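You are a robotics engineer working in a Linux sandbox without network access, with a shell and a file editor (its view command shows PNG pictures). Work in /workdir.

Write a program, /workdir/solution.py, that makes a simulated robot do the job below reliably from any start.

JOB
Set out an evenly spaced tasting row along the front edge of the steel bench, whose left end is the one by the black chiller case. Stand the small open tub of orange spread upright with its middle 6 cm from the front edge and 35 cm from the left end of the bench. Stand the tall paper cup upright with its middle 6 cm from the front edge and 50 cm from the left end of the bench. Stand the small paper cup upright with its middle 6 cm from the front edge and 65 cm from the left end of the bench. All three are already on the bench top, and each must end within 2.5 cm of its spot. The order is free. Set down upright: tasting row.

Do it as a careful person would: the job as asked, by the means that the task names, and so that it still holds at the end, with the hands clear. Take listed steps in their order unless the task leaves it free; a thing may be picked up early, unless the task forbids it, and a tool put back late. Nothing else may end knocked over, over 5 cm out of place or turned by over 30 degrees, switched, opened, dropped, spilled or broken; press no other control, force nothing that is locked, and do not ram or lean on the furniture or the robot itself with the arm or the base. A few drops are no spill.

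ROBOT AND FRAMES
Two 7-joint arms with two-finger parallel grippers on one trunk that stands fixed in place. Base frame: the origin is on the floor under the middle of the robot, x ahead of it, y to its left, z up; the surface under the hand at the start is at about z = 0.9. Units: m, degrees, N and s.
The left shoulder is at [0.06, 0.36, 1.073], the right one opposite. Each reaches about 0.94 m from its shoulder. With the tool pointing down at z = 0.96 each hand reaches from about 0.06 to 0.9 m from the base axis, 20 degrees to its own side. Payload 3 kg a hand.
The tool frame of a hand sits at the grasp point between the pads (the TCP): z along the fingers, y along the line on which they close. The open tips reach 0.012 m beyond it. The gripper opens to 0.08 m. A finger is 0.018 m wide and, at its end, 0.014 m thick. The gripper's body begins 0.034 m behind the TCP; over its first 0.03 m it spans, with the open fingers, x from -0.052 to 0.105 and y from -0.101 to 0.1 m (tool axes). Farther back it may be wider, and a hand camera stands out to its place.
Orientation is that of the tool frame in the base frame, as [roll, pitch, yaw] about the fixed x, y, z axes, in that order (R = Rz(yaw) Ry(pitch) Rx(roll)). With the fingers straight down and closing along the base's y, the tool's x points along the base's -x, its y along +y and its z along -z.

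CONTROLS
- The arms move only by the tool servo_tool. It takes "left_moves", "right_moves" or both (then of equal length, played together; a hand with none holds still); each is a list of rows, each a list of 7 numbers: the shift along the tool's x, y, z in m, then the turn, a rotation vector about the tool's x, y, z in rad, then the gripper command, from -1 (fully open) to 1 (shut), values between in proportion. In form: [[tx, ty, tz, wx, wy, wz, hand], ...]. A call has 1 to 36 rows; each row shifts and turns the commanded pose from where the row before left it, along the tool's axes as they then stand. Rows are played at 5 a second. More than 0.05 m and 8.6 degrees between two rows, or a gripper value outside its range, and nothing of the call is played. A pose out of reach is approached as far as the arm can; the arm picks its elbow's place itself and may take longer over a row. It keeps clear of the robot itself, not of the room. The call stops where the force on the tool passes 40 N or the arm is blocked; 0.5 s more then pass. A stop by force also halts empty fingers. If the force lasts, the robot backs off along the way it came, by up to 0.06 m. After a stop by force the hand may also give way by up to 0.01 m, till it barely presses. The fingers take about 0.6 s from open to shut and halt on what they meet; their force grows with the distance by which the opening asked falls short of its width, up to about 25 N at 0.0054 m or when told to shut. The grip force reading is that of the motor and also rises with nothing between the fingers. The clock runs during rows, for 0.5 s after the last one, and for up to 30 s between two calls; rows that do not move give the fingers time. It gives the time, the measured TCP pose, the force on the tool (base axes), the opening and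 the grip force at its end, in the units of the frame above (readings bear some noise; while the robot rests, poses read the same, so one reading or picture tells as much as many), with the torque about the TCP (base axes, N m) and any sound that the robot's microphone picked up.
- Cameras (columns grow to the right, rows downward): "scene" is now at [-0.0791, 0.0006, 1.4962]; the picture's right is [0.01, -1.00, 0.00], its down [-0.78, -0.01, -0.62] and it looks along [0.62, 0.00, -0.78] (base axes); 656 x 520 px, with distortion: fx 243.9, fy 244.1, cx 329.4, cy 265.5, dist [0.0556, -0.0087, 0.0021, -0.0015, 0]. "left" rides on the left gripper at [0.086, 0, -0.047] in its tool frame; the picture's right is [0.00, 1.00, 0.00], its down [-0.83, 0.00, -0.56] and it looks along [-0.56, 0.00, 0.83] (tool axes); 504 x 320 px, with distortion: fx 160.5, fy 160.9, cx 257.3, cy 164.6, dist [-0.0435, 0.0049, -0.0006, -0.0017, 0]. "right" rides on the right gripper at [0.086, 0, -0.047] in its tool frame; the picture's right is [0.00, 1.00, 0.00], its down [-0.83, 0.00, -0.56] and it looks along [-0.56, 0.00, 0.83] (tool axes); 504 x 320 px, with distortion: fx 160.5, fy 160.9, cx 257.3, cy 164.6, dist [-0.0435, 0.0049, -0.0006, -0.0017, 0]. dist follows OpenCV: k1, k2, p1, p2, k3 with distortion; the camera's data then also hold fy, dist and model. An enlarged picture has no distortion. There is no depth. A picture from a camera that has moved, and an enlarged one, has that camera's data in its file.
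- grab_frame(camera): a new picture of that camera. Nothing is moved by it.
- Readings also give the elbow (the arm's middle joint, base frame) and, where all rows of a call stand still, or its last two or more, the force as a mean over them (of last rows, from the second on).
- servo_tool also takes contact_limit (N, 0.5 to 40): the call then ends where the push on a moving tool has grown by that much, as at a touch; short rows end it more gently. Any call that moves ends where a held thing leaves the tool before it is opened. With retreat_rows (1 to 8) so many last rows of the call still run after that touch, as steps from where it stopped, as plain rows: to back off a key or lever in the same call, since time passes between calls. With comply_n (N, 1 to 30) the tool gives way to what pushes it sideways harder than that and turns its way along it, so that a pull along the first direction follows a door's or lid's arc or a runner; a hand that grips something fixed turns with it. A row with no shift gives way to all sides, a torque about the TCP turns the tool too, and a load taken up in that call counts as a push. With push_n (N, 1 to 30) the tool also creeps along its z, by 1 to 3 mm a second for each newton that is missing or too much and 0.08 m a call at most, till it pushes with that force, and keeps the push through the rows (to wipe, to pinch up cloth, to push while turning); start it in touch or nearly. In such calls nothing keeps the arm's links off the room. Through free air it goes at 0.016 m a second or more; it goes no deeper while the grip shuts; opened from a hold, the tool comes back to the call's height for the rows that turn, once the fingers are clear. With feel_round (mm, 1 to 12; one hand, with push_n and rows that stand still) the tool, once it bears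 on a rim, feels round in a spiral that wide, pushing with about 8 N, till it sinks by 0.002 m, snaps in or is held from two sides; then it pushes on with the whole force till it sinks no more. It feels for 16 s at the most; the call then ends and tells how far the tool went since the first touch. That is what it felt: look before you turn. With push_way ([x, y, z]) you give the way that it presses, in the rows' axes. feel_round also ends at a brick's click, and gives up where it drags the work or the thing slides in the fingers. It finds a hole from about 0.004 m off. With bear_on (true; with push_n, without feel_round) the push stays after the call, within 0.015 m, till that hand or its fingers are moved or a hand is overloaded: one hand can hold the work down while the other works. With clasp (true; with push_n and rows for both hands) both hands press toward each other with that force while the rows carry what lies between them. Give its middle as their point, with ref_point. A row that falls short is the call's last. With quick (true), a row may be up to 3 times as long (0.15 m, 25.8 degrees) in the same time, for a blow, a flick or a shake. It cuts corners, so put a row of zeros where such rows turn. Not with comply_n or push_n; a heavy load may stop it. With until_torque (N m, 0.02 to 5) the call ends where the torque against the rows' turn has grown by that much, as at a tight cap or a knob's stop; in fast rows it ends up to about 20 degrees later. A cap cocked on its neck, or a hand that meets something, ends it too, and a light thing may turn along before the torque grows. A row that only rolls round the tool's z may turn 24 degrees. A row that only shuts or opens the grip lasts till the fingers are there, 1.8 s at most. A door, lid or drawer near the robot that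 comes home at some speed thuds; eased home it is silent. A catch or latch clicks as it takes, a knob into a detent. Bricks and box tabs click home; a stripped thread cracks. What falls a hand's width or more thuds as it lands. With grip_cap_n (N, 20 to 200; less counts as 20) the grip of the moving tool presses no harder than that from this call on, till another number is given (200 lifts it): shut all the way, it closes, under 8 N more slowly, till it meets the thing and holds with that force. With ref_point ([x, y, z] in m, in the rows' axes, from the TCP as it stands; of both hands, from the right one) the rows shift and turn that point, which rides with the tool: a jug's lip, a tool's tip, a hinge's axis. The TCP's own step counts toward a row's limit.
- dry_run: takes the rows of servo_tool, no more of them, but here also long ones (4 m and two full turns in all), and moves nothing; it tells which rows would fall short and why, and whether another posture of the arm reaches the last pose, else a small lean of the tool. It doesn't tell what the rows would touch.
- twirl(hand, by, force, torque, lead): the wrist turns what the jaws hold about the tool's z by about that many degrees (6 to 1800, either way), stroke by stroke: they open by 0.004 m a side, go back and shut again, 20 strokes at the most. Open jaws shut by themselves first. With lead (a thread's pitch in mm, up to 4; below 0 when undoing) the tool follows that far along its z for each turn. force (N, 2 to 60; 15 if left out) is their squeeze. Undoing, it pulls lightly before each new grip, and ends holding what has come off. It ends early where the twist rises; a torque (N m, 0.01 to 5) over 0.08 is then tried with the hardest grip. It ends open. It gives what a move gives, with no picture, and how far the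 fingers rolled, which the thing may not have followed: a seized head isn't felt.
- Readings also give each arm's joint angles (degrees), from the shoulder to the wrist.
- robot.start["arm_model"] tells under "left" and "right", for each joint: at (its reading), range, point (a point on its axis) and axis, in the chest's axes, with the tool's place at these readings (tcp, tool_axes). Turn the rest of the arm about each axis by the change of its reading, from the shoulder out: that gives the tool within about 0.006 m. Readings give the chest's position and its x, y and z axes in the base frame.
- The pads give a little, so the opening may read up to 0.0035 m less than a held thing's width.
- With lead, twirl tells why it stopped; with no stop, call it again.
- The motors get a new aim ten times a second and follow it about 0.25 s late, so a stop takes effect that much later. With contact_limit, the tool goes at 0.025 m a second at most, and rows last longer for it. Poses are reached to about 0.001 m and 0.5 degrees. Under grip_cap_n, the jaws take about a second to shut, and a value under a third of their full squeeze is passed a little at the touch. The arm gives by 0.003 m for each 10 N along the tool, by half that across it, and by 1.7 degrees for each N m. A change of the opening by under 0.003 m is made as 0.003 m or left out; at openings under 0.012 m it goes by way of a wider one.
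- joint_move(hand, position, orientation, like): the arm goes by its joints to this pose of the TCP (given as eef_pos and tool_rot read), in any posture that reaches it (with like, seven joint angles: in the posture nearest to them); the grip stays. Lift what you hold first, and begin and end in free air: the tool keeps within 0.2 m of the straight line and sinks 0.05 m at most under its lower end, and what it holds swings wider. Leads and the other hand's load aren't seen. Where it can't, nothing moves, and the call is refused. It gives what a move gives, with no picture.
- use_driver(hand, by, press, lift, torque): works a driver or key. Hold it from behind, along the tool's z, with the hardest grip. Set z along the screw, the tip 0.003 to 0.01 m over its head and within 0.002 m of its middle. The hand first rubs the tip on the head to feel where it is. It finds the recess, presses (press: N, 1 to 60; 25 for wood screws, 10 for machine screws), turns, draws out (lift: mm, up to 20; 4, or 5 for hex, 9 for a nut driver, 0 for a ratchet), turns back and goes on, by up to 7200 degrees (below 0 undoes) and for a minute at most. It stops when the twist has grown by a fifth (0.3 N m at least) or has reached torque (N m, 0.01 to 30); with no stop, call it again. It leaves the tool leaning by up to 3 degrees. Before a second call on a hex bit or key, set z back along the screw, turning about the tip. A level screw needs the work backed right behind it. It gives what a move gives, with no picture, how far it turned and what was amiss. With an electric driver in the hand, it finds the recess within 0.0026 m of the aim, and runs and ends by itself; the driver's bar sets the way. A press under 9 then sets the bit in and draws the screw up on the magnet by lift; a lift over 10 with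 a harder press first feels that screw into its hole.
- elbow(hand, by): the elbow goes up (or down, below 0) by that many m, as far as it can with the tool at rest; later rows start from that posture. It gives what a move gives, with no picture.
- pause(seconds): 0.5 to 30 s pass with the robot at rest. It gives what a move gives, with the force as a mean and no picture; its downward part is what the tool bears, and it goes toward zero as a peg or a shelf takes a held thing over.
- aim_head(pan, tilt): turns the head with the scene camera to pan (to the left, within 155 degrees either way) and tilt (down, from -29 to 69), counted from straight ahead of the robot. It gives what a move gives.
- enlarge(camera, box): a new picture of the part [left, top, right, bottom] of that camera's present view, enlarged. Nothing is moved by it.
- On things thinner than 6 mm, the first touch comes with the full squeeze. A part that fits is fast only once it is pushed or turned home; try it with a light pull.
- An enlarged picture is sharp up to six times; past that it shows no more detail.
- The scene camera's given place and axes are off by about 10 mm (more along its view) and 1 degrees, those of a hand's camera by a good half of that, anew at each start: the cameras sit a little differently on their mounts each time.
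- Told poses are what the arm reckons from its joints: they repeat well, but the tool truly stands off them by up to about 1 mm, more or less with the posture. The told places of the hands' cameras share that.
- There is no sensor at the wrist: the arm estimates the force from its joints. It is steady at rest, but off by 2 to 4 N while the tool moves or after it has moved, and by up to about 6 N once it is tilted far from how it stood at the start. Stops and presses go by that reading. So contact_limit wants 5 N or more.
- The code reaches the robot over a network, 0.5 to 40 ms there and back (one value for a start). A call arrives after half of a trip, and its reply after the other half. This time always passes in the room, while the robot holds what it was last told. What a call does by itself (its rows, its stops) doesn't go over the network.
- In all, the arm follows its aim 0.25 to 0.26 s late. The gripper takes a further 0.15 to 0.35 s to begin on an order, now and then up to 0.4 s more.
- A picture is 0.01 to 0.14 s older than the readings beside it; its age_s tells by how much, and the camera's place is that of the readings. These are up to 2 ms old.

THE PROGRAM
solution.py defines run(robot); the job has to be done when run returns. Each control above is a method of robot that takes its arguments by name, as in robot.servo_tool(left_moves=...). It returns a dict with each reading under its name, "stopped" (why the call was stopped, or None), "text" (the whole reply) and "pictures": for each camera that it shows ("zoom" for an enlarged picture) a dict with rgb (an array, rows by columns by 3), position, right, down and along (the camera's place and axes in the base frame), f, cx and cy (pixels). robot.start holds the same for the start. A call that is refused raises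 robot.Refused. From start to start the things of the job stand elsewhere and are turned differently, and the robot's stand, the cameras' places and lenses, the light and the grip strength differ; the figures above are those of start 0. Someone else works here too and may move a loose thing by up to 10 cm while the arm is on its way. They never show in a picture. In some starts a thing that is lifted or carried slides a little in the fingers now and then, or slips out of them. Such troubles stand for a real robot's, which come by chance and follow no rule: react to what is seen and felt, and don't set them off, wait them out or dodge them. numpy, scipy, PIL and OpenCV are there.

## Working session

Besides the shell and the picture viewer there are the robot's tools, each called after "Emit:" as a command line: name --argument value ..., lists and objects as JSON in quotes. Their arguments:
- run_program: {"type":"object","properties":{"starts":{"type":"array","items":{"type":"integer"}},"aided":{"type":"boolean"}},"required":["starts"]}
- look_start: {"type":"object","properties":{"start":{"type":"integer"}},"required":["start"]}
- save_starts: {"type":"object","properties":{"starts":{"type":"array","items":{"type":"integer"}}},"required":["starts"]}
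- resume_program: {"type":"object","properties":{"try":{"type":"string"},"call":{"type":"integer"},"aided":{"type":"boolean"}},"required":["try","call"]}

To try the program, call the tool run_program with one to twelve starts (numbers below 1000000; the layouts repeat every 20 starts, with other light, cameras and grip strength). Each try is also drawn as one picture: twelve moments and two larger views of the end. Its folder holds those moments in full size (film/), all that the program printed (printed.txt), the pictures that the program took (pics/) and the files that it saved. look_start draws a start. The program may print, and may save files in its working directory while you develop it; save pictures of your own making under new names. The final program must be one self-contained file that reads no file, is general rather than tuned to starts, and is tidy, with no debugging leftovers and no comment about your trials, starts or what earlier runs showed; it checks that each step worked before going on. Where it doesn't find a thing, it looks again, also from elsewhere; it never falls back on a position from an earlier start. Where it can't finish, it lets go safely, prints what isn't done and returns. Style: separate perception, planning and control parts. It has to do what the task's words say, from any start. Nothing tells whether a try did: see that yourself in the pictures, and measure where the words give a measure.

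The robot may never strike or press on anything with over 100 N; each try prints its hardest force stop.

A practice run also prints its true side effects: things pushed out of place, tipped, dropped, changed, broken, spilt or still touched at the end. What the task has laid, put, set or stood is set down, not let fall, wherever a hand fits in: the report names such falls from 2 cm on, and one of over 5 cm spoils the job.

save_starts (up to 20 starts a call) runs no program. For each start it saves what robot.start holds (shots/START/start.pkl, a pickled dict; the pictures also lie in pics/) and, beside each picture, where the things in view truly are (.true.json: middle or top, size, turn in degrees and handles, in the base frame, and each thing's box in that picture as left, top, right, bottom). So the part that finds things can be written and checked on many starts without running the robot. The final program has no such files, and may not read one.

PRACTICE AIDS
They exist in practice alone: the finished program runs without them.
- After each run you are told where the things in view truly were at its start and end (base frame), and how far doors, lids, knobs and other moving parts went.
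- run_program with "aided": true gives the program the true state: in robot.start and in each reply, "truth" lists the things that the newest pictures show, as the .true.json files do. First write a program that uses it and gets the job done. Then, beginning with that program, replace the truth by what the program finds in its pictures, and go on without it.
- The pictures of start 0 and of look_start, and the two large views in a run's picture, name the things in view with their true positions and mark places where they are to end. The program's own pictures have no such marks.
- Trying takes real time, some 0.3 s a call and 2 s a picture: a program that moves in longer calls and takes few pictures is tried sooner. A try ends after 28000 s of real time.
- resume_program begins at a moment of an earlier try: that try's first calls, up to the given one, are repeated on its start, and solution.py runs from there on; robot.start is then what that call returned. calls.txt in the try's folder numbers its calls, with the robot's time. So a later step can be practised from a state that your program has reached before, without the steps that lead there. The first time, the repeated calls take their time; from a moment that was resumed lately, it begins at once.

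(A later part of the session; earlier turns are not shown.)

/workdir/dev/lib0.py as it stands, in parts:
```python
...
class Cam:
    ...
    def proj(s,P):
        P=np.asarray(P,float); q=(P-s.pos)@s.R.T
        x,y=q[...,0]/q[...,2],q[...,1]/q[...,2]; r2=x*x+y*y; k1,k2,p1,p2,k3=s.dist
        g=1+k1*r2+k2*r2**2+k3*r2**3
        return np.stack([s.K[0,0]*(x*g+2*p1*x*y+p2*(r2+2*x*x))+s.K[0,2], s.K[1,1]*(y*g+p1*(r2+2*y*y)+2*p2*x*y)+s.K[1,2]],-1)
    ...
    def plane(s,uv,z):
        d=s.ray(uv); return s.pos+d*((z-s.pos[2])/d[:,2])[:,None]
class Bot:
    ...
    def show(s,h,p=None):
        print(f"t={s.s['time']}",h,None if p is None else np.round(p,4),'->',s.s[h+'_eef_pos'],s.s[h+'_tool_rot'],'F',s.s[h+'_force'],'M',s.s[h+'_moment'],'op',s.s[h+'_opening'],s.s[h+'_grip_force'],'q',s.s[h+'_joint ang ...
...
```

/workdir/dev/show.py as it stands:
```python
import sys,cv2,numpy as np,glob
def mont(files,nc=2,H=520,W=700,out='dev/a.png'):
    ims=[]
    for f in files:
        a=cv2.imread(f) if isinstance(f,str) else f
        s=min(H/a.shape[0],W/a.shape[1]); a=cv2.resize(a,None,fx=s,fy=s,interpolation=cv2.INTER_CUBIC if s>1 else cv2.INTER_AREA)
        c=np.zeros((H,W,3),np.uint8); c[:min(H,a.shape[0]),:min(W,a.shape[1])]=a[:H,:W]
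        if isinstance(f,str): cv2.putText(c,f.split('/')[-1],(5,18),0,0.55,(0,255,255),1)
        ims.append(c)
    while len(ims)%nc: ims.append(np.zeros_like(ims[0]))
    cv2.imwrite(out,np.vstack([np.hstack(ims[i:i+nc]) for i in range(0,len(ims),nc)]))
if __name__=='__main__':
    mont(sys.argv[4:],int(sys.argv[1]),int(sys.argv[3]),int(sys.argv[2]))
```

Emit:
run_program --starts '[1,2,5,9]' --aided true

```text
start 1: the program ran to its end; ended at 110 s after 112 calls; force stops 0; side effects: none; picture: runs/005_start1/film.png
truly, at the start (base frame, m): pimento spread tub middle [0.676, 0.102, 0.921], turned -90.0 degrees; packing bench top [0.825, -0.48, 0.9], turned -90.0 degrees; paper cup middle [0.561, -0.131, 0.956], turned 36.0 degrees; used tasting cup middle [0.521, -0.308, 0.935], turned -107.0 degrees; microwave power dial middle [0.84, 0.067, 1.094], turned to 180.0 degrees (shut 0.0, open 180.0); tub lid middle [0.745, -0.035, 1.03], turned -80.0 degrees; microwave timer dial middle [0.84, 0.067, 0.997], turned to 0.0 degrees (shut 0.0, open 300.0); tub lid middle [0.745, -0.33, 0.904], turned -90.0 degrees; minestrone tub middle [0.745, -0.035, 0.966], turned -80.0 degrees; thermometer key middle [0.73, -0.48, 0.919], slid to -0.0 (shut 0.0, open 0.002); microwave door middle [0.868, 0.296, 1.041], turned to 0.0 degrees (shut 0.0, open 100.0); probe thermometer middle [0.73, -0.57, 0.909], turned -90.0 degrees; dip lid middle [0.72, 0.35, 0.905], turned -90.0 degrees; tub lid middle [0.745, -0.19, 0.904], turned -90.0 degrees; print key middle [0.849, -0.435, 0.954], slid to -0.0 (shut 0.0, open 0.002); shop scale tare button middle [0.876, -0.26, 0.964], slid to -0.0 (shut 0.0, open 0.002)
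truly, at the end (base frame, m): pimento spread tub middle [0.478, 0.15, 0.921], turned -91.0 degrees; packing bench top [0.825, -0.48, 0.9], turned -90.0 degrees; paper cup middle [0.482, 0.002, 0.956], turned 38.0 degrees; used tasting cup middle [0.482, -0.149, 0.935], turned -104.0 degrees; thermostat dial middle [0.37, 0.589, 1.255], turned to 60.0 degrees (shut 0.0, open 180.0); cooling switch middle [0.406, 0.589, 1.175], turned to 24.0 degrees (shut -24.0, open 24.0); case light switch middle [0.335, 0.589, 1.175], turned to 24.0 degrees (shut -24.0, open 24.0)
truly, parts that move: microwave power dial turns from 0 (shut) to 180 (open) degrees: 180 at the start, 180 to 180 on the way, 180 at the end; microwave timer dial turns from 0 (shut) to 300 (open) degrees: 0 at the start, 0 to 0 on the way, 0 at the end; thermometer key slides from 0 (shut) to 2 (open) mm: -0 at the start, -0 to -0 on the way, -0 at the end; microwave door turns from 0 (shut) to 100 (open) degrees: 0 at the start, 0 to 0 on the way, 0 at the end; print key slides from 0 (shut) to 2 (open) mm: -0 at the start, -0 to -0 on the way, -0 at the end; shop scale tare button slides from 0 (shut) to 2 (open) mm: -0 at the start, -0 to -0 on the way, -0 at the end; feed key slides from 0 (shut) to 2 (open) mm: -0 at the start, -0 to -0 on the way, -0 at the end; printer switch turns from -24 (shut) to 24 (open) degrees: -24 at the start, -24 to -24 on the way, -24 at the end
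0, 1, [0.899, 0.972])
t=96.3 right [ 0.492  -0.308   0.9845] -> [0.4935, -0.307, 0.9844] [-169.9, -0.1, -89.8] F [-0.7, 0.7, -2.6] M [-0.2, -0.19, -0.21] op 0.0046 41.6 q [15.3, -16.0, -8.5, 153.1, -6.7, 32.9, -78.0]  
   lifted {'name': 'used tasting cup', 'centre': [0.523, -0.307, 0.957], 'size': [0.065, 0.063, 0.07], 'yaw': -104.0, 'tilt': 1, 'foot_top_z': [0.921, 0.993]}
t=98.3 right [ 0.4715 -0.229   0.9845] -> [0.4726, -0.2276, 0.9843] [-169.9, -0.1, -89.8] F [0.2, -0.3, -1.5] M [-0.05, -0.21, 0.01] op 0.0046 42.3 q [19.2, -16.3, -0.9, 153.4, -6.4, 33.4, -66.8]  
   carry {'name': 'used tasting cup', 'centre': [0.502, -0.228, 0.957], 'size': [0.065, 0.063, 0.07], 'yaw': -104.0, 'tilt': 1, 'foot_top_z': [0.921, 0.993]}
t=100.3 right [ 0.451  -0.15    0.9845] -> [0.452, -0.1493, 0.9842] [-169.9, -0.1, -89.8] F [-0.6, -0.2, -0.6] M [0.06, -0.33, 0.14] op 0.0046 41.9 q [23.1, -14.0, 6.3, 150.9, -6.2, 34.4, -56.1]  
   carry {'name': 'used tasting cup', 'centre': [0.481, -0.149, 0.957], 'size': [0.065, 0.063, 0.07], 'yaw': -104.0, 'tilt': 1, 'foot_top_z': [0.921, 0.993]}
t=102.7 right [ 0.451  -0.15    0.9615] -> [0.4523, -0.1486, 0.9633] [-169.9, -0.1, -89.8] F [-1.2, 1.3, 1.0] M [-0.25, -0.28, 0.13] op 0.0046 42.2 q [22.6, -11.1, 6.6, 151.7, -7.3, 30.7, -55.0] STOP stopped in row 8 (right hand): the force on the tool changed by as much as was asked; the commanded pose now lies on the row's line, as far along as the tool got
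   TRUE ('used tasting cup', [0.482, -0.149, 0.936], -104.0, 1, [0.9, 0.972])
t=104.3 right None -> [0.4523, -0.1486, 0.9633] [-169.9, -0.1, -89.8] F [-1.3, 1.3, 0.7] M [-0.26, -0.29, 0.12] op 0.0295 0.1 q [22.6, -11.1, 6.6, 151.7, -7.3, 30.7, -55.0]  
t=105.8 right [ 0.4443 -0.1486  1.06  ] -> [0.4441, -0.1494, 1.0595] [-169.9, -0.1, -89.8] F [0.5, 0.9, -1.8] M [-0.22, -0.03, -0.12] op 0.0295 0.1 q [24.3, -22.7, 5.8, 146.5, -3.9, 47.4, -58.0]  
t=106.6 right None -> [0.4442, -0.1493, 1.0593] [-169.9, -0.1, -89.8] F [0.2, 0.8, -1.6] M [-0.2, -0.05, -0.12] op 0.0295 0.0 q [24.3, -22.7, 5.8, 146.5, -3.9, 47.3, -58.0]  
   MOVED used tasting cup [ 0.521 -0.308  0.935] [ 0.482 -0.149  0.935] tilt 0 t 106.6
   after {'name': 'used tasting cup', 'centre': [0.482, -0.149, 0.935], 'size': [0.065, 0.063, 0.07], 'yaw': -104.0, 'tilt': 0, 'foot_top_z': [0.9, 0.97]}
t=109.7 right [ 0.4  -0.27  1.24] -> [0.3998, -0.2708, 1.2388] [179.9, 0.0, 179.9] F [1.4, 2.4, -1.6] M [-0.4, 0.12, 0.04] op 0.0295 0.0 q [2.9, -37.3, 8.2, 128.5, 5.0, 88.5, 9.4]

start 2: the program ran to its end; ended at 112 s after 112 calls; force stops 0; side effects: none; picture: runs/005_start2/film.png
truly, at the start (base frame, m): pimento spread tub middle [0.734, 0.246, 0.921], turned 86.0 degrees; packing bench top [0.925, -0.38, 0.9], turned -90.0 degrees; paper cup middle [0.663, -0.039, 0.956], turned -99.0 degrees; used tasting cup middle [0.708, -0.23, 0.935], turned 5.0 degrees; tub lid middle [0.845, 0.065, 1.03], turned -80.0 degrees; microwave power dial middle [0.94, 0.166, 1.094], turned to 180.0 degrees (shut 0.0, open 180.0); minestrone tub middle [0.845, 0.065, 0.966], turned -80.0 degrees; tub lid middle [0.845, -0.23, 0.904], turned -90.0 degrees; microwave timer dial middle [0.94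, 0.166, 0.997], turned to 0.0 degrees (shut 0.0, open 300.0); thermometer key middle [0.83, -0.38, 0.919], slid to -0.0 (shut 0.0, open 0.002); dip lid middle [0.82, 0.45, 0.905], turned -90.0 degrees; microwave door middle [0.968, 0.396, 1.041], turned to 0.0 degrees (shut 0.0, open 100.0); probe thermometer middle [0.83, -0.47, 0.909], turned -90.0 degrees; tub lid middle [0.845, -0.09, 0.904], turned -90.0 degrees; print key middle [0.949, -0.335, 0.954], slid to -0.0 (shut 0.0, open 0.002); shop scale tare button middle [0.976, -0.16, 0.964], slid to -0.0 (shut 0.0, open 0.002)
truly, at the end (base frame, m): pimento spread tub middle [0.579, 0.249, 0.921], turned 85.0 degrees; packing bench top [0.925, -0.38, 0.9], turned -90.0 degrees; paper cup middle [0.581, 0.1, 0.956], turned -97.0 degrees; used tasting cup middle [0.579, -0.05, 0.935], turned 5.0 degrees; cooling switch middle [0.506, 0.689, 1.175], turned to 24.0 degrees (shut -24.0, open 24.0)
truly, parts that move: microwave power dial turns from 0 (shut) to 180 (open) degrees: 180 at the start, 180 to 180 on the way, 180 at the end; microwave timer dial turns from 0 (shut) to 300 (open) degrees: 0 at the start, 0 to 0 on the way, 0 at the end; thermometer key slides from 0 (shut) to 2 (open) mm: -0 at the start, -0 to -0 on the way, -0 at the end; microwave door turns from 0 (shut) to 100 (open) degrees: 0 at the start, 0 to 0 on the way, 0 at the end; print key slides from 0 (shut) to 2 (open) mm: -0 at the start, -0 to -0 on the way, -0 at the end; shop scale tare button slides from 0 (shut) to 2 (open) mm: -0 at the start, -0 to -0 on the way, -0 at the end; printer switch turns from -24 (shut) to 24 (open) degrees: -24 at the start, -24 to -24 on the way, -24 at the end; feed key slides from 0 (shut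) to 2 (open) mm: -0 at the start, -0 to -0 on the way, -0 at the end
.6781, -0.2294, 0.9618] [-170.1, 0.1, -89.9] F [2.2, -0.3, 0.2] M [0.0, 0.22, 0.16] op 0.0044 30.8 q [1.6, 17.5, 11.0, 115.5, -8.4, 37.9, -72.0]  
   TRUE ('used tasting cup', [0.707, -0.23, 0.935], 5.0, 0, [0.9, 0.971])
t=97.8 right [ 0.679  -0.23    0.9845] -> [0.6786, -0.23, 0.9831] [-170.1, 0.1, -89.9] F [0.6, -0.6, -1.9] M [-0.01, 0.08, -0.06] op 0.0044 30.9 q [1.3, 15.7, 11.3, 114.5, -7.6, 40.6, -72.7]  
   lifted {'name': 'used tasting cup', 'centre': [0.707, -0.231, 0.957], 'size': [0.065, 0.063, 0.07], 'yaw': 5.0, 'tilt': 0, 'foot_top_z': [0.921, 0.992]}
t=100.3 right [ 0.615  -0.14    0.9845] -> [0.6146, -0.1402, 0.9834] [-170.1, 0.1, -89.9] F [0.9, -1.0, -2.4] M [0.01, 0.09, 0.02] op 0.0044 31.6 q [7.9, 10.4, 14.6, 121.9, -9.8, 39.2, -60.9]  
   carry {'name': 'used tasting cup', 'centre': [0.643, -0.141, 0.957], 'size': [0.065, 0.063, 0.07], 'yaw': 5.0, 'tilt': 0, 'foot_top_z': [0.922, 0.992]}
t=102.9 right [ 0.551  -0.05    0.9845] -> [0.5497, -0.0497, 0.9839] [-170.1, 0.1, -89.9] F [1.4, -1.6, -0.8] M [0.14, 0.14, -0.06] op 0.0044 30.6 q [14.8, 8.2, 18.7, 124.7, -12.5, 39.8, -47.9]  
   carry {'name': 'used tasting cup', 'centre': [0.579, -0.05, 0.958], 'size': [0.065, 0.063, 0.07], 'yaw': 5.0, 'tilt': 0, 'foot_top_z': [0.922, 0.993]}
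t=105.0 right [ 0.551  -0.05    0.9615] -> [0.5504, -0.0496, 0.9617] [-170.1, 0.1, -89.9] F [1.1, -1.5, 0.6] M [0.03, 0.21, 0.15] op 0.0044 30.8 q [15.1, 10.5, 18.2, 125.4, -14.2, 37.0, -46.5]  
   TRUE ('used tasting cup', [0.579, -0.05, 0.935], 5.0, 0, [0.9, 0.971])
t=106.8 right None -> [0.5502, -0.0497, 0.9607] [-170.1, 0.1, -89.9] F [1.5, -0.9, -0.6] M [-0.01, 0.22, 0.23] op 0.0304 0.1 q [15.1, 10.6, 18.2, 125.5, -14.3, 36.8, -46.5]  
t=108.3 right [ 0.543 -0.05   1.06 ] -> [0.5419, -0.0504, 1.0593] [-170.1, 0.1, -89.9] F [0.1, -0.9, -1.8] M [-0.01, 0.02, 0.0] op 0.0304 0.0 q [14.5, 0.9, 19.6, 121.5, -7.5, 49.5, -51.6]  
t=109.0 right None -> [0.542, -0.0503, 1.0592] [-170.1, 0.1, -89.9] F [-0.1, -1.0, -1.4] M [-0.02, 0.0, -0.01] op 0.0304 0.1 q [14.5, 1.0, 19.5, 121.5, -7.6, 49.4, -51.6]  
   MOVED used tasting cup [ 0.708 -0.23   0.935] [ 0.579 -0.05   0.935] tilt 0 t 109.0
   after {'name': 'used tasting cup', 'centre': [0.579, -0.05, 0.935], 'size': [0.065, 0.063, 0.07], 'yaw': 5.0, 'tilt': 0, 'foot_top_z': [0.9, 0.97]}
t=112.2 right [ 0.4  -0.27  1.24] -> [0.3997, -0.2705, 1.2397] [-180.0, -0.3, -180.0] F [0.5, 0.6, -1.8] M [-0.1, 0.2, 0.02] op 0.0304 0.1 q [-0.6, -37.5, 10.7, 128.2, 6.5, 89.0, 7.7]

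start 5: the program ran to its end; ended at 114 s after 121 calls; force stops 0; side effects: none; picture: runs/005_start5/film.png
truly, at the start (base frame, m): pimento spread tub middle [0.72, 0.114, 0.921], turned -179.0 degrees; packing bench top [0.825, -0.48, 0.9], turned -90.0 degrees; paper cup middle [0.578, -0.178, 0.956], turned 37.0 degrees; used tasting cup middle [0.622, -0.339, 0.935], turned 162.0 degrees; tub lid middle [0.745, -0.035, 1.03], turned -80.0 degrees; microwave power dial middle [0.84, 0.067, 1.094], turned to 180.0 degrees (shut 0.0, open 180.0); minestrone tub middle [0.745, -0.035, 0.966], turned -80.0 degrees; microwave timer dial middle [0.84, 0.067, 0.997], turned to 0.0 degrees (shut 0.0, open 300.0); tub lid middle [0.745, -0.33, 0.904], turned -90.0 degrees; tub lid middle [0.745, -0.19, 0.904], turned -90.0 degrees; microwave door middle [0.868, 0.296, 1.041], turned to 0.0 degrees (shut 0.0, open 100.0); dip lid middle [0.72, 0.35, 0.905], turned -90.0 degrees; thermometer key middle [0.73, -0.48, 0.919], slid to -0.0 (shut 0.0, open 0.002); probe thermometer middle [0.73, -0.57, 0.909], turned -90.0 degrees; shop scale tare button middle [0.876, -0.26, 0.964], slid to -0.0 (shut 0.0, open 0.002); print key middle [0.849, -0.435, 0.954], slid to -0.0 (shut 0.0, open 0.002)
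truly, at the end (base frame, m): pimento spread tub middle [0.476, 0.151, 0.921], turned -180.0 degrees; packing bench top [0.825, -0.48, 0.9], turned -90.0 degrees; paper cup middle [0.483, 0.002, 0.956], turned 39.0 degrees; used tasting cup middle [0.481, -0.151, 0.935], turned 163.0 degrees; thermostat dial middle [0.37, 0.589, 1.255], turned to 60.0 degrees (shut 0.0, open 180.0); cooling switch middle [0.406, 0.589, 1.175], turned to 24.0 degrees (shut -24.0, open 24.0); case light switch middle [0.335, 0.589, 1.175], turned to 24.0 degrees (shut -24.0, open 24.0)
truly, parts that move: microwave power dial turns from 0 (shut) to 180 (open) degrees: 180 at the start, 180 to 180 on the way, 180 at the end; microwave timer dial turns from 0 (shut) to 300 (open) degrees: 0 at the start, 0 to 0 on the way, 0 at the end; microwave door turns from 0 (shut) to 100 (open) degrees: 0 at the start, 0 to 0 on the way, 0 at the end; thermometer key slides from 0 (shut) to 2 (open) mm: -0 at the start, -0 to -0 on the way, -0 at the end; shop scale tare button slides from 0 (shut) to 2 (open) mm: -0 at the start, -0 to -0 on the way, -0 at the end; print key slides from 0 (shut) to 2 (open) mm: -0 at the start, -0 to -0 on the way, -0 at the end; thermostat dial turns from 0 (shut) to 180 (open) degrees: 60 at the start, 60 to 60 on the way, 60 at the end; cooling switch turns from -24 (shut) to 24 (open) degrees: 24 at the start, 24 to 24 on the way, 24 at the end
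, [0.622, -0.339, 0.935], 163.0, 0, [0.9, 0.971])
t=99.6 right [ 0.593  -0.339   0.9845] -> [0.5937, -0.3383, 0.9845] [-169.9, 0.1, -90.0] F [0.9, -1.0, -1.3] M [0.21, 0.05, -0.07] op 0.004 45.2 q [12.3, 0.1, -9.9, 135.4, -0.5, 34.4, -87.2]  
   lifted {'name': 'used tasting cup', 'centre': [0.623, -0.339, 0.957], 'size': [0.065, 0.063, 0.07], 'yaw': 163.0, 'tilt': 0, 'foot_top_z': [0.922, 0.992]}
t=102.1 right [ 0.522  -0.2445  0.9845] -> [0.5233, -0.2442, 0.9843] [-169.9, 0.1, -90.0] F [1.5, -2.4, -2.0] M [0.25, 0.08, 0.02] op 0.004 45.4 q [17.0, -8.8, -2.6, 145.8, -5.1, 33.3, -71.6]  
   carry {'name': 'used tasting cup', 'centre': [0.552, -0.245, 0.957], 'size': [0.065, 0.063, 0.07], 'yaw': 163.0, 'tilt': 0, 'foot_top_z': [0.921, 0.992]}
t=104.6 right [ 0.451  -0.15    0.9845] -> [0.4521, -0.1506, 0.9844] [-169.9, 0.1, -90.0] F [1.3, -0.9, -1.1] M [0.16, 0.01, 0.06] op 0.004 45.5 q [22.4, -14.2, 6.7, 151.0, -5.6, 34.3, -56.5]  
   carry {'name': 'used tasting cup', 'centre': [0.481, -0.151, 0.957], 'size': [0.065, 0.063, 0.07], 'yaw': 163.0, 'tilt': 0, 'foot_top_z': [0.922, 0.992]}
t=107.1 right [ 0.451  -0.15    0.9615] -> [0.4516, -0.1505, 0.9628] [-169.9, 0.1, -90.0] F [0.7, -0.8, 0.7] M [0.02, 0.03, 0.01] op 0.004 44.9 q [22.0, -11.4, 7.1, 152.1, -6.7, 30.5, -55.4] STOP stopped in row 8 (right hand): the force on the tool changed by as much as was asked; the commanded pose now lies on the row's line, as far along as the tool got
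   TRUE ('used tasting cup', [0.481, -0.151, 0.935], 163.0, 0, [0.9, 0.971])
t=108.8 right None -> [0.4516, -0.1505, 0.9628] [-169.9, 0.1, -90.0] F [0.8, -0.7, 0.6] M [0.03, 0.05, 0.02] op 0.0298 0.1 q [22.0, -11.4, 7.1, 152.1, -6.7, 30.5, -55.4]  
t=110.3 right [ 0.4436 -0.1505  1.06  ] -> [0.4431, -0.1506, 1.0602] [-169.9, 0.1, -90.0] F [0.5, -2.0, -1.2] M [0.25, 0.04, 0.0] op 0.0298 0.0 q [23.8, -23.1, 6.2, 146.8, -3.3, 47.4, -58.3]  
t=111.0 right None -> [0.4433, -0.1505, 1.06] [-169.9, 0.1, -90.0] F [0.4, -2.0, -1.3] M [0.24, 0.03, 0.0] op 0.0298 0.1 q [23.8, -23.0, 6.2, 146.7, -3.3, 47.3, -58.2]  
   MOVED used tasting cup [ 0.622 -0.339  0.935] [ 0.481 -0.151  0.935] tilt 0 t 111.0
   after {'name': 'used tasting cup', 'centre': [0.481, -0.151, 0.935], 'size': [0.065, 0.063, 0.07], 'yaw': 163.0, 'tilt': 0, 'foot_top_z': [0.9, 0.97]}
t=114.2 right [ 0.4  -0.27  1.24] -> [0.3996, -0.2701, 1.2399] [-179.9, 0.2, 179.9] F [-0.1, -1.0, -0.5] M [0.21, 0.05, -0.07] op 0.0298 0.0 q [2.3, -37.4, 8.7, 128.5, 5.1, 88.4, 9.2]

start 9: the program ran to its end; ended at 135 s after 148 calls; force stops 0; side effects: none; picture: runs/005_start9/film.png
truly, at the start (base frame, m): pimento spread tub middle [0.538, 0.094, 0.921], turned 179.0 degrees; packing bench top [0.725, -0.48, 0.9], turned -90.0 degrees; paper cup middle [0.453, -0.146, 0.956], turned -62.0 degrees; used tasting cup middle [0.413, -0.33, 0.935], turned 96.0 degrees; microwave power dial middle [0.74, 0.067, 1.094], turned to 180.0 degrees (shut 0.0, open 180.0); tub lid middle [0.645, -0.33, 0.904], turned -90.0 degrees; tub lid middle [0.645, -0.19, 0.904], turned -90.0 degrees; tub lid middle [0.645, -0.035, 1.03], turned -80.0 degrees; shop scale tare button middle [0.776, -0.26, 0.964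], slid to -0.0 (shut 0.0, open 0.002); thermometer key middle [0.63, -0.48, 0.919], slid to -0.0 (shut 0.0, open 0.002); microwave timer dial middle [0.74, 0.067, 0.997], turned to 0.0 degrees (shut 0.0, open 300.0); print key middle [0.749, -0.435, 0.954], slid to -0.0 (shut 0.0, open 0.002); microwave door middle [0.768, 0.296, 1.041], turned to 0.0 degrees (shut 0.0, open 100.0); minestrone tub middle [0.645, -0.035, 0.966], turned -80.0 degrees; probe thermometer middle [0.63, -0.57, 0.909], turned -90.0 degrees; feed key middle [0.749, -0.505, 0.954], slid to -0.0 (shut 0.0, open 0.002)
truly, at the end (base frame, m): pimento spread tub middle [0.377, 0.15, 0.921], turned 179.0 degrees; packing bench top [0.725, -0.48, 0.9], turned -90.0 degrees; paper cup middle [0.381, -0.001, 0.956], turned -64.0 degrees; used tasting cup middle [0.38, -0.149, 0.935], turned 90.0 degrees; cooling switch middle [0.306, 0.589, 1.175], turned to 24.0 degrees (shut -24.0, open 24.0); dip lid middle [0.62, 0.35, 0.905], turned -90.0 degrees; tub lid middle [0.645, -0.035, 1.03], turned -80.0 degrees; microwave door middle [0.768, 0.296, 1.041], turned to 0.0 degrees (shut 0.0, open 100.0); tub lid middle [0.645, -0.33, 0.904], turned -90.0 degrees; tub lid middle [0.645, -0.19, 0.904], turned -90.0 degrees; microwave power dial middle [0.74, 0.067, 1.094], turned to 180.0 degrees (shut 0.0, open 180.0); minestrone tub middle [0.645, -0.035, 0.966], turned -80.0 degrees; thermometer key middle [0.63, -0.48, 0.919], slid to -0.0 (shut 0.0, open 0.002)
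truly, parts that move: microwave power dial turns from 0 (shut) to 180 (open) degrees: 180 at the start, 180 to 180 on the way, 180 at the end; shop scale tare button slides from 0 (shut) to 2 (open) mm: -0 at the start, -0 to -0 on the way, -0 at the end; thermometer key slides from 0 (shut) to 2 (open) mm: -0 at the start, -0 to -0 on the way, -0 at the end; microwave timer dial turns from 0 (shut) to 300 (open) degrees: 0 at the start, 0 to 0 on the way, 0 at the end; print key slides from 0 (shut) to 2 (open) mm: -0 at the start, -0 to -0 on the way, -0 at the end; microwave door turns from 0 (shut) to 100 (open) degrees: 0 at the start, 0 to 0 on the way, 0 at the end; feed key slides from 0 (shut) to 2 (open) mm: -0 at the start, -0 to -0 on the way, -0 at the end; cooling switch turns from -24 (shut) to 24 (open) degrees: 24 at the start, 24 to 24 on the way, 24 at the end
] [-169.9, 0.0, -89.9] F [-0.6, 0.0, 0.6] M [-0.02, -0.1, 0.23] op 0.0036 35.8 q [35.0, -27.9, -0.5, 166.9, -10.9, 33.2, -46.7]  
   TRUE ('used tasting cup', [0.385, -0.164, 0.935], 90.0, 1, [0.9, 0.971])
t=123.4 right [ 0.357  -0.164   0.9845] -> [0.3568, -0.1642, 0.984] [-170.0, 0.0, -89.9] F [-0.2, 0.8, -1.5] M [-0.15, -0.01, -0.13] op 0.0036 36.3 q [35.6, -31.1, -0.8, 165.5, -10.1, 37.8, -47.7]  
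   lifted {'name': 'used tasting cup', 'centre': [0.385, -0.164, 0.957], 'size': [0.065, 0.063, 0.07], 'yaw': 90.0, 'tilt': 0, 'foot_top_z': [0.921, 0.993]}
t=124.2 right [ 0.354  -0.157   0.9845] -> [0.3541, -0.1567, 0.9839] [-170.0, -0.1, -89.9] F [-0.3, -0.9, 0.1] M [0.02, -0.16, 0.1] op 0.0036 35.9 q [36.2, -30.6, 0.0, 165.1, -9.7, 37.8, -46.6]  
   carry {'name': 'used tasting cup', 'centre': [0.383, -0.157, 0.957], 'size': [0.065, 0.063, 0.07], 'yaw': 90.0, 'tilt': 0, 'foot_top_z': [0.921, 0.993]}
t=125.0 right [ 0.351  -0.15    0.9845] -> [0.351, -0.1508, 0.984] [-170.0, 0.0, -89.9] F [0.5, 0.7, 0.1] M [0.04, -0.12, 0.06] op 0.0036 36.4 q [36.7, -30.3, 0.8, 164.9, -9.4, 37.9, -45.7]  
   carry {'name': 'used tasting cup', 'centre': [0.38, -0.15, 0.957], 'size': [0.065, 0.063, 0.07], 'yaw': 90.0, 'tilt': 0, 'foot_top_z': [0.921, 0.993]}
t=127.2 right [ 0.351  -0.15    0.9615] -> [0.3512, -0.1498, 0.9625] [-169.9, 0.0, -89.9] F [-0.5, 0.1, 1.7] M [-0.06, -0.14, 0.2] op 0.0036 35.7 q [36.1, -27.0, 1.2, 166.1, -10.2, 33.2, -44.8]  
   TRUE ('used tasting cup', [0.38, -0.15, 0.935], 90.0, 1, [0.9, 0.971])
t=129.0 right None -> [0.3509, -0.1499, 0.9615] [-169.9, -0.1, -89.9] F [-0.7, 0.8, -0.6] M [0.02, -0.11, 0.21] op 0.0297 0.0 q [36.0, -26.8, 1.2, 166.2, -10.3, 33.0, -44.7]  
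t=130.5 right [ 0.343 -0.15   1.06 ] -> [0.3421, -0.1505, 1.0604] [-169.9, 0.0, -89.9] F [0.1, 1.3, -0.8] M [-0.16, -0.04, -0.01] op 0.0297 0.0 q [38.2, -39.9, 0.9, 159.1, -7.2, 53.1, -47.2]  
t=131.2 right None -> [0.3423, -0.1505, 1.0601] [-169.9, -0.1, -89.9] F [0.1, 1.1, -0.7] M [-0.11, -0.03, -0.02] op 0.0297 0.1 q [38.2, -39.8, 0.9, 159.1, -7.2, 53.1, -47.2]  
   MOVED used tasting cup [ 0.386 -0.164  0.935] [ 0.38  -0.149  0.935] tilt 0 t 131.2
   after {'name': 'used tasting cup', 'centre': [0.38, -0.149, 0.935], 'size': [0.065, 0.063, 0.07], 'yaw': 90.0, 'tilt': 0, 'foot_top_z': [0.9, 0.97]}
t=134.4 right [ 0.4  -0.27  1.24] -> [0.3998, -0.2702, 1.2404] [179.9, 0.0, 179.8] F [-0.6, -0.2, 0.6] M [0.01, -0.02, 0.05] op 0.0297 0.2 q [10.4, -36.7, 3.1, 128.3, 1.9, 88.4, 13.0]
```

```bash
cd /workdir; for s in 1 2 5 9; do echo == $s; grep -E "MOVED" runs/005_start$s/printed.txt; done; grep -n -E "lifted|carry|STOP|stopped" runs/005_start9/printed.txt | sed -E "s/'size'[^]]*\],//; s/q \[[^]]*\]//" | cut -c1-330; grep -E "(lifted|carry).*pimento" runs/005_start[125]/printed.txt | sed -E "s/'size'[^]]*\],//" | cut -c15-; ls runs/005_start9
```

```text
== 1
   MOVED pimento spread tub [0.676 0.102 0.921] [0.478 0.15  0.921] tilt 0 t 65.1
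   MOVED paper cup [ 0.561 -0.131  0.956] [0.482 0.002 0.956] tilt 0 t 87.8
   MOVED used tasting cup [ 0.521 -0.308  0.935] [ 0.482 -0.149  0.935] tilt 0 t 106.6
== 2
   MOVED pimento spread tub [0.734 0.246 0.921] [0.579 0.249 0.921] tilt 0 t 66.7
   MOVED paper cup [ 0.663 -0.039  0.956] [0.581 0.1   0.956] tilt 0 t 89.1
   MOVED used tasting cup [ 0.708 -0.23   0.935] [ 0.579 -0.05   0.935] tilt 0 t 109.0
== 5
   MOVED pimento spread tub [0.72  0.114 0.921] [0.674 0.153 0.921] tilt 0 t 48.8
   MOVED pimento spread tub [0.674 0.153 0.921] [0.659 0.166 0.921] tilt 0 t 50.8
   MOVED pimento spread tub [0.659 0.166 0.921] [0.476 0.151 0.921] tilt 0 t 68.3
   MOVED paper cup [ 0.578 -0.178  0.956] [0.483 0.002 0.956] tilt 0 t 91.0
   MOVED used tasting cup [ 0.622 -0.339  0.935] [ 0.481 -0.151  0.935] tilt 0 t 111.0
== 9
   MOVED pimento spread tub [0.538 0.094 0.921] [0.377 0.15  0.921] tilt 0 t 65.9
   MOVED paper cup [ 0.453 -0.146  0.956] [ 0.381 -0.001  0.956] tilt 0 t 88.4
   MOVED used tasting cup [ 0.413 -0.33   0.935] [ 0.388 -0.195  0.935] tilt 0 t 104.2
   MOVED used tasting cup [ 0.388 -0.195  0.935] [ 0.386 -0.164  0.935] tilt 0 t 116.2
   MOVED used tasting cup [ 0.386 -0.164  0.935] [ 0.38  -0.149  0.935] tilt 0 t 131.2
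24:   lifted {'name': 'pimento spread tub', 'centre': [0.534, 0.094, 0.938],  'yaw': 179.0, 'tilt': 7, 'foot_top_z': [0.911, 0.964]}
26:   carry {'name': 'pimento spread tub', 'centre': [0.455, 0.122, 0.937],  'yaw': 179.0, 'tilt': 7, 'foot_top_z': [0.91, 0.964]}
28:   carry {'name': 'pimento spread tub', 'centre': [0.376, 0.15, 0.937],  'yaw': 179.0, 'tilt': 7, 'foot_top_z': [0.91, 0.964]}
29:t=61.6 left [0.3315 0.15   0.9455] -> [0.3318, 0.1497, 0.9544] [179.3, -0.1, 90.1] F [-1.1, 1.5, -0.2] M [0.04, -0.26, -0.08] op 0.0045 36.0  STOP stopped in row 8 (left hand): the force on the tool changed by as much as was asked; the commanded pose now lies on the row's line, as far along as the tool got
43:   lifted {'name': 'paper cup', 'centre': [0.453, -0.146, 0.979],  'yaw': -64.0, 'tilt': 1, 'foot_top_z': [0.922, 1.036]}
45:   carry {'name': 'paper cup', 'centre': [0.417, -0.074, 0.979],  'yaw': -64.0, 'tilt': 1, 'foot_top_z': [0.921, 1.036]}
47:   carry {'name': 'paper cup', 'centre': [0.379, -0.001, 0.978],  'yaw': -64.0, 'tilt': 1, 'foot_top_z': [0.921, 1.035]}
61:   lifted {'name': 'used tasting cup', 'centre': [0.412, -0.331, 0.957],  'yaw': 94.0, 'tilt': 1, 'foot_top_z': [0.922, 0.993]}
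63:   carry {'name': 'used tasting cup', 'centre': [0.396, -0.241, 0.958],  'yaw': 94.0, 'tilt': 1, 'foot_top_z': [0.922, 0.993]}
64:t=101.5 right [ 0.351  -0.15    0.9845] -> [0.3534, -0.1682, 0.9838] [-170.2, -0.4, -89.7] F [-0.7, 1.7, 0.2] M [-0.1, -0.22, 0.11] op 0.0 27.5  STOP stopped in row 7 (right hand): the held thing left the tool; the commanded pose is now the measured one
65:   carry {'name': 'used tasting cup', 'centre': [0.388, -0.195, 0.935],  'yaw': 88.0, 'tilt': 0, 'foot_top_z': [0.9, 0.97]}
87:stopped in row 7 (right hand): the held thing left the tool; the commanded pose is now the measured one
98:   lifted {'name': 'used tasting cup', 'centre': [0.388, -0.195, 0.957],  'yaw': 87.0, 'tilt': 0, 'foot_top_z': [0.921, 0.992]}
100:   carry {'name': 'used tasting cup', 'centre': [0.384, -0.173, 0.956],  'yaw': 87.0, 'tilt': 0, 'foot_top_z': [0.921, 0.992]}
101:t=113.5 right [ 0.351  -0.15    0.9845] -> [0.3509, -0.1499, 0.9844] [-169.9, -0.1, -89.9] F [-0.1, -1.4, -0.2] M [0.12, -0.21, 0.07] op 0.0 28.2  STOP stopped in row 2 (right hand): the held thing left the tool; the commanded pose is now the measured one
102:   carry {'name': 'used tasting cup', 'centre': [0.386, -0.164, 0.935],  'yaw': 90.0, 'tilt': 0, 'foot_top_z': [0.9, 0.97]}
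124:stopped in row 2 (right hand): the held thing left the tool; the commanded pose is now the measured one
135:   lifted {'name': 'used tasting cup', 'centre': [0.385, -0.164, 0.957],  'yaw': 90.0, 'tilt': 0, 'foot_top_z': [0.921, 0.993]}
137:   carry {'name': 'used tasting cup', 'centre': [0.383, -0.157, 0.957],  'yaw': 90.0, 'tilt': 0, 'foot_top_z': [0.921, 0.993]}
139:   carry {'name': 'used tasting cup', 'centre': [0.38, -0.15, 0.957],  'yaw': 90.0, 'tilt': 0, 'foot_top_z': [0.921, 0.993]}
1/printed.txt:   lifted {'name': 'pimento spread tub', 'centre': [0.673, 0.102, 0.938],  'yaw': -91.0, 'tilt': 7, 'foot_top_z': [0.911, 0.965]}
1/printed.txt:   carry {'name': 'pimento spread tub', 'centre': [0.575, 0.126, 0.937],  'yaw': -91.0, 'tilt': 7, 'foot_top_z': [0.91, 0.964]}
1/printed.txt:   carry {'name': 'pimento spread tub', 'centre': [0.476, 0.15, 0.937],  'yaw': -91.0, 'tilt': 7, 'foot_top_z': [0.91, 0.964]}
2/printed.txt:   lifted {'name': 'pimento spread tub', 'centre': [0.73, 0.245, 0.936],  'yaw': 85.0, 'tilt': 8, 'foot_top_z': [0.908, 0.964]}
2/printed.txt:   carry {'name': 'pimento spread tub', 'centre': [0.653, 0.248, 0.936],  'yaw': 85.0, 'tilt': 8, 'foot_top_z': [0.908, 0.963]}
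2/printed.txt:   carry {'name': 'pimento spread tub', 'centre': [0.576, 0.25, 0.936],  'yaw': 85.0, 'tilt': 8, 'foot_top_z': [0.908, 0.963]}
5/printed.txt:   lifted {'name': 'pimento spread tub', 'centre': [0.655, 0.166, 0.937],  'yaw': -180.0, 'tilt': 7, 'foot_top_z': [0.91, 0.963]}
5/printed.txt:   carry {'name': 'pimento spread tub', 'centre': [0.566, 0.158, 0.937],  'yaw': -180.0, 'tilt': 7, 'foot_top_z': [0.91, 0.964]}
5/printed.txt:   carry {'name': 'pimento spread tub', 'centre': [0.475, 0.151, 0.937],  'yaw': -180.0, 'tilt': 7, 'foot_top_z': [0.91, 0.964]}
calls.txt
film
film.png
log.pkl
pics
printed.txt
solution.py
```

```bash
cd /workdir; cat > dev/showlog.py <<'E'
import sys,pickle,re,cv2;sys.path.insert(0,'dev')
import show
# usage: showlog.py regex ncols W H runs...
ims=[]
for r in sys.argv[5:]:
    for e in pickle.load(open(r+'/log.pkl','rb')):
        if re.fullmatch(sys.argv[1],e['tag']+':'+e['cam']):
            a=e['pic']['rgb'][...,::-1].copy(); cv2.putText(a,r.split('start')[-1]+' '+e['tag'],(5,15),0,0.5,(0,0,255),1); ims.append(a)
show.mont(ims,int(sys.argv[2]),int(sys.argv[4]),int(sys.argv[3]))
E
python3 dev/showlog.py '(survey|edge|calz[02]).*' 4 460 310 runs/005_start5
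```

```text
(no output)
```

View /workdir/dev/a.png

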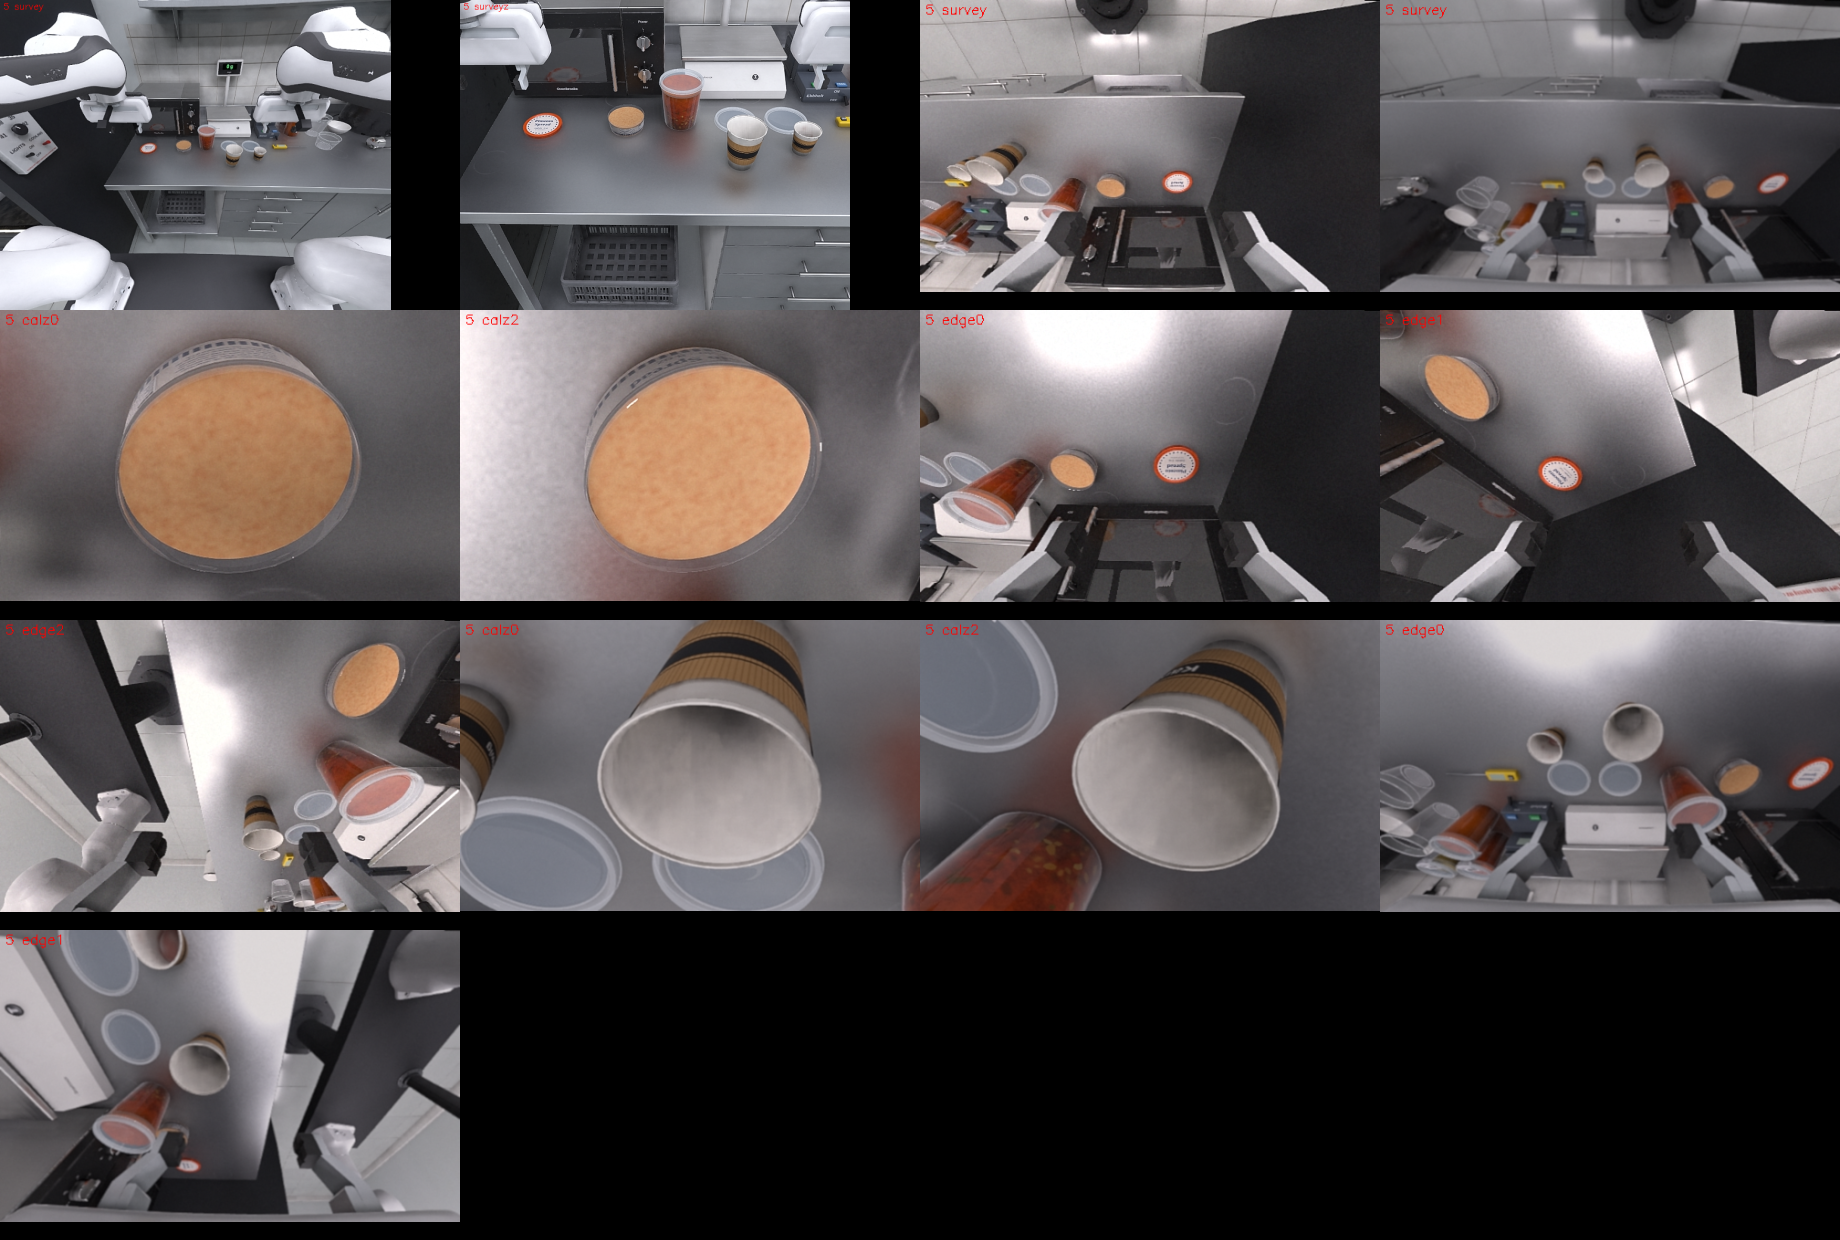

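```bash
cd /workdir; cat > dev/m2.py <<'E'
import sys;sys.path.insert(0,'dev')
from lib0 import *
from scipy.optimize import least_squares
from scipy import ndimage as ndi
T,A,B='pimento spread tub','paper cup','used tasting cup'
def corr(e,x):
    c=Cam(e['pic']); c.pos=c.pos+c.R.T@x[:3]; c.R=Rot.from_rotvec(x[3:6]).as_matrix().T@c.R; return c
def samp(img,uv): return ndi.map_coordinates(img,[uv[...,1],uv[...,0]],order=1,mode='nearest')
def trace(e,cen,z,r,kind,x=np.zeros(6)):
    c=corr(e,x); im=c.rgb.astype(np.float32)
    f=(im[...,0]-im[...,2]) if kind=='disc' else im.mean(2)
    f=cv2.GaussianBlur(f,(0,0),1)
    a=np.linspace(0,2*np.pi,90,endpoint=False); d=np.c_[np.cos(a),np.sin(a)]
    def resp(cen,rho):
        def at(rr):
            P=cen[...,None,None,:]+d[:,None,:]*rr[None,:,None]; return samp(f,c.proj(np.concatenate([P,np.full(P.shape[:-1]+(1,),z)],-1)))
        if kind=='disc': return at(rho-0.0005)-at(rho+0.0005)
        return at(rho)-0.5*(at(rho-0.0016)+at(rho+0.0016))
    g=np.stack(np.meshgrid(np.arange(-.015,.015,.001),np.arange(-.015,.015,.001)),-1).reshape(-1,2)+cen
    rho=r+np.arange(-.003,.0031,.0005); s=np.clip(resp(g,rho),-8,8).mean(1); i,j=np.unravel_index(s.argmax(),s.shape); cen=g[i]; r=rho[j]
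    for it in range(2):
        rho=r+np.arange(-.002,.002,.0001); s=resp(cen,rho); P=cen+d*rho[s.argmax(1)][:,None]
        o=least_squares(lambda q:np.linalg.norm(P-q[:2],axis=1)-q[2],[*cen,r],loss='cauchy',f_scale=0.0003); cen,r=o.x[:2],o.x[2]
    ok=np.abs(o.fun)<0.0007
    return c.proj(np.c_[P,np.full(len(P),z)])[ok],cen,r,ok.mean()
def tr(e,n):
    for t in e['truth']:
        if t['name']==n: return np.array(t.get('centre',t.get('top')))
def calib(L,h,verbose=True,free=True):
    n,z,r,kind=(T,0.933,0.047,'disc') if h=='left' else (A,1.0105,0.043,'ridge')
    E=[e for e in L if e['cam']==h and e['tag'].startswith('calz')]
    obs=[trace(e,tr(e,n)[:2],z,r,kind) for e in E]
    def res(q):
        out=[(np.linalg.norm(corr(e,q).plane(o[0],q[8])[:,:2]-q[6:8],axis=1)-q[9])/0.001 for e,o in zip(E,obs)]
        return np.concatenate(out+[q[:3]/0.005,q[3:6]/0.01])
    o=least_squares(res,[0]*6+[*tr(E[0],n)[:2],z,r],x_scale=0.01)
    if verbose: print(h,'mount',(o.x[:3]*1e3).round(1),np.degrees(o.x[3:6]).round(2),'err',((o.x[6:8]-tr(E[0],n)[:2])*1e3).round(1),'z,r',o.x[8:].round(4),'rms',o.fun.std().round(2),'inl',[round(b[3],2) for b in obs],'raw',[np.linalg.norm(b[1]-tr(E[0],n)[:2]).round(4) for b in obs])
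    return o.x[:6]
def ortho(c,x0,x1,y0,y1,z=0.9,res=0.001):
    X,Y=np.meshgrid(np.arange(x1,x0,-res),np.arange(y1,y0,-res),indexing='ij')
    uv=c.proj(np.stack([X,Y,np.full_like(X,z)],-1)).astype(np.float32)
    return cv2.remap(c.rgb,uv[...,0],uv[...,1],cv2.INTER_CUBIC)
if __name__=='__main__':
  ims=[]
  for s in (1,2,5,9):
    L=pickle.load(open(f'runs/005_start{s}/log.pkl','rb')); print(s)
    M={h:calib(L,h) for h in ('left','right')}
    for e in L:
        if e['tag']=='hoverz '+B: print('  small',[np.round(v,4) for v in trace(e,tr(e,B)[:2],0.9685,0.031,'ridge',M['right'])[1:]],tr(e,B))
    b=tr(L[0],'packing bench'); ex,ey=b[0]-0.405,b[1]+0.98
    for e in L:
        if e['cam']=='left' and e['tag'] in('survey','edge1'):
            im=ortho(corr(e,M['left']),ex-0.04,ex+0.08,ey-0.12,ey+0.04,res=0.0004)[...,::-1].copy()
            cv2.drawMarker(im,(100,200),(0,0,255),cv2.MARKER_CROSS,30); ims.append(im)
  import show; show.mont(ims,4,300,400)
E
python3 dev/m2.py
```

```text
1
left mount [ 2.1 -4.4 -3. ] [ 0.64 -0.84 -0.9 ] err [-0.2  0.6] z,r [0.9259 0.0482] rms 0.27 inl [np.float64(1.0), np.float64(1.0), np.float64(1.0), np.float64(1.0)] raw [np.float64(0.0068), np.float64(0.0071), np.float64(0.0068), np.float64(0.007)]
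right mount [-2.1  0.9  0.6] [0.21 0.32 0.1 ] err [0.7 0.5] z,r [1.0094 0.0446] rms 0.16 inl [np.float64(1.0), np.float64(1.0), np.float64(1.0), np.float64(1.0)] raw [np.float64(0.0012), np.float64(0.0008), np.float64(0.0), np.float64(0.0007)]
  small [array([ 0.5216, -0.3079]), np.float64(0.0319), np.float64(1.0)] [ 0.521 -0.308  0.935]
2
left mount [-1.9 -5.2 -3.2] [ 0.01  0.08 -0.42] err [0.1 1.4] z,r [0.9215 0.0483] rms 0.22 inl [np.float64(1.0), np.float64(1.0), np.float64(1.0), np.float64(1.0)] raw [np.float64(0.0008), np.float64(0.0088), np.float64(0.002), np.float64(0.0033)]
right mount [-3.5 -2.7 -2. ] [0.08 0.14 0.37] err [ 0.3 -0.4] z,r [1.0069 0.0447] rms 0.22 inl [np.float64(1.0), np.float64(0.99), np.float64(1.0), np.float64(0.99)] raw [np.float64(0.0036), np.float64(0.0008), np.float64(0.0042), np.float64(0.0046)]
  small [array([ 0.7075, -0.2324]), np.float64(0.0315), np.float64(1.0)] [ 0.708 -0.23   0.935]
5
left mount [2.7 4.3 2.7] [-0.71 -0.57 -0.03] err [-0.5 -0.4] z,r [0.9455 0.048 ] rms 0.2 inl [np.float64(1.0), np.float64(1.0), np.float64(1.0), np.float64(1.0)] raw [np.float64(0.0032), np.float64(0.0055), np.float64(0.0049), np.float64(0.0068)]
right mount [-3.4 -6.1 -4. ] [-0.18 -0.31 -0.69] err [ 0.3 -0.3] z,r [1.0089 0.0443] rms 0.18 inl [np.float64(0.98), np.float64(1.0), np.float64(1.0), np.float64(1.0)] raw [np.float64(0.0063), np.float64(0.0081), np.float64(0.0069), np.float64(0.0078)]
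  small [array([ 0.6223, -0.34  ]), np.float64(0.0314), np.float64(1.0)] [ 0.622 -0.339  0.935]
9
left mount [2.1 3.8 2.4] [ 0.27 -0.23  0.39] err [0.8 0. ] z,r [0.9358 0.0481] rms 0.22 inl [np.float64(1.0), np.float64(1.0), np.float64(1.0), np.float64(1.0)] raw [np.float64(0.0007), np.float64(0.0027), np.float64(0.0024), np.float64(0.0037)]
right mount [-2.7  1.7  1. ] [-0.61  0.04  0.91] err [ 0.1 -0.1] z,r [1.0113 0.0441] rms 0.49 inl [np.float64(1.0), np.float64(0.73), np.float64(1.0), np.float64(1.0)] raw [np.float64(0.0053), np.float64(0.0071), np.float64(0.0039), np.float64(0.0031)]
  small [array([ 0.4148, -0.3289]), np.float64(0.0322), np.float64(1.0)] [ 0.413 -0.33   0.935]
  small [array([ 0.3891, -0.1938]), np.float64(0.0322), np.float64(1.0)] [ 0.388 -0.195  0.935]
  small [array([ 0.3878, -0.1631]), np.float64(0.0321), np.float64(1.0)] [ 0.386 -0.164  0.935]
```

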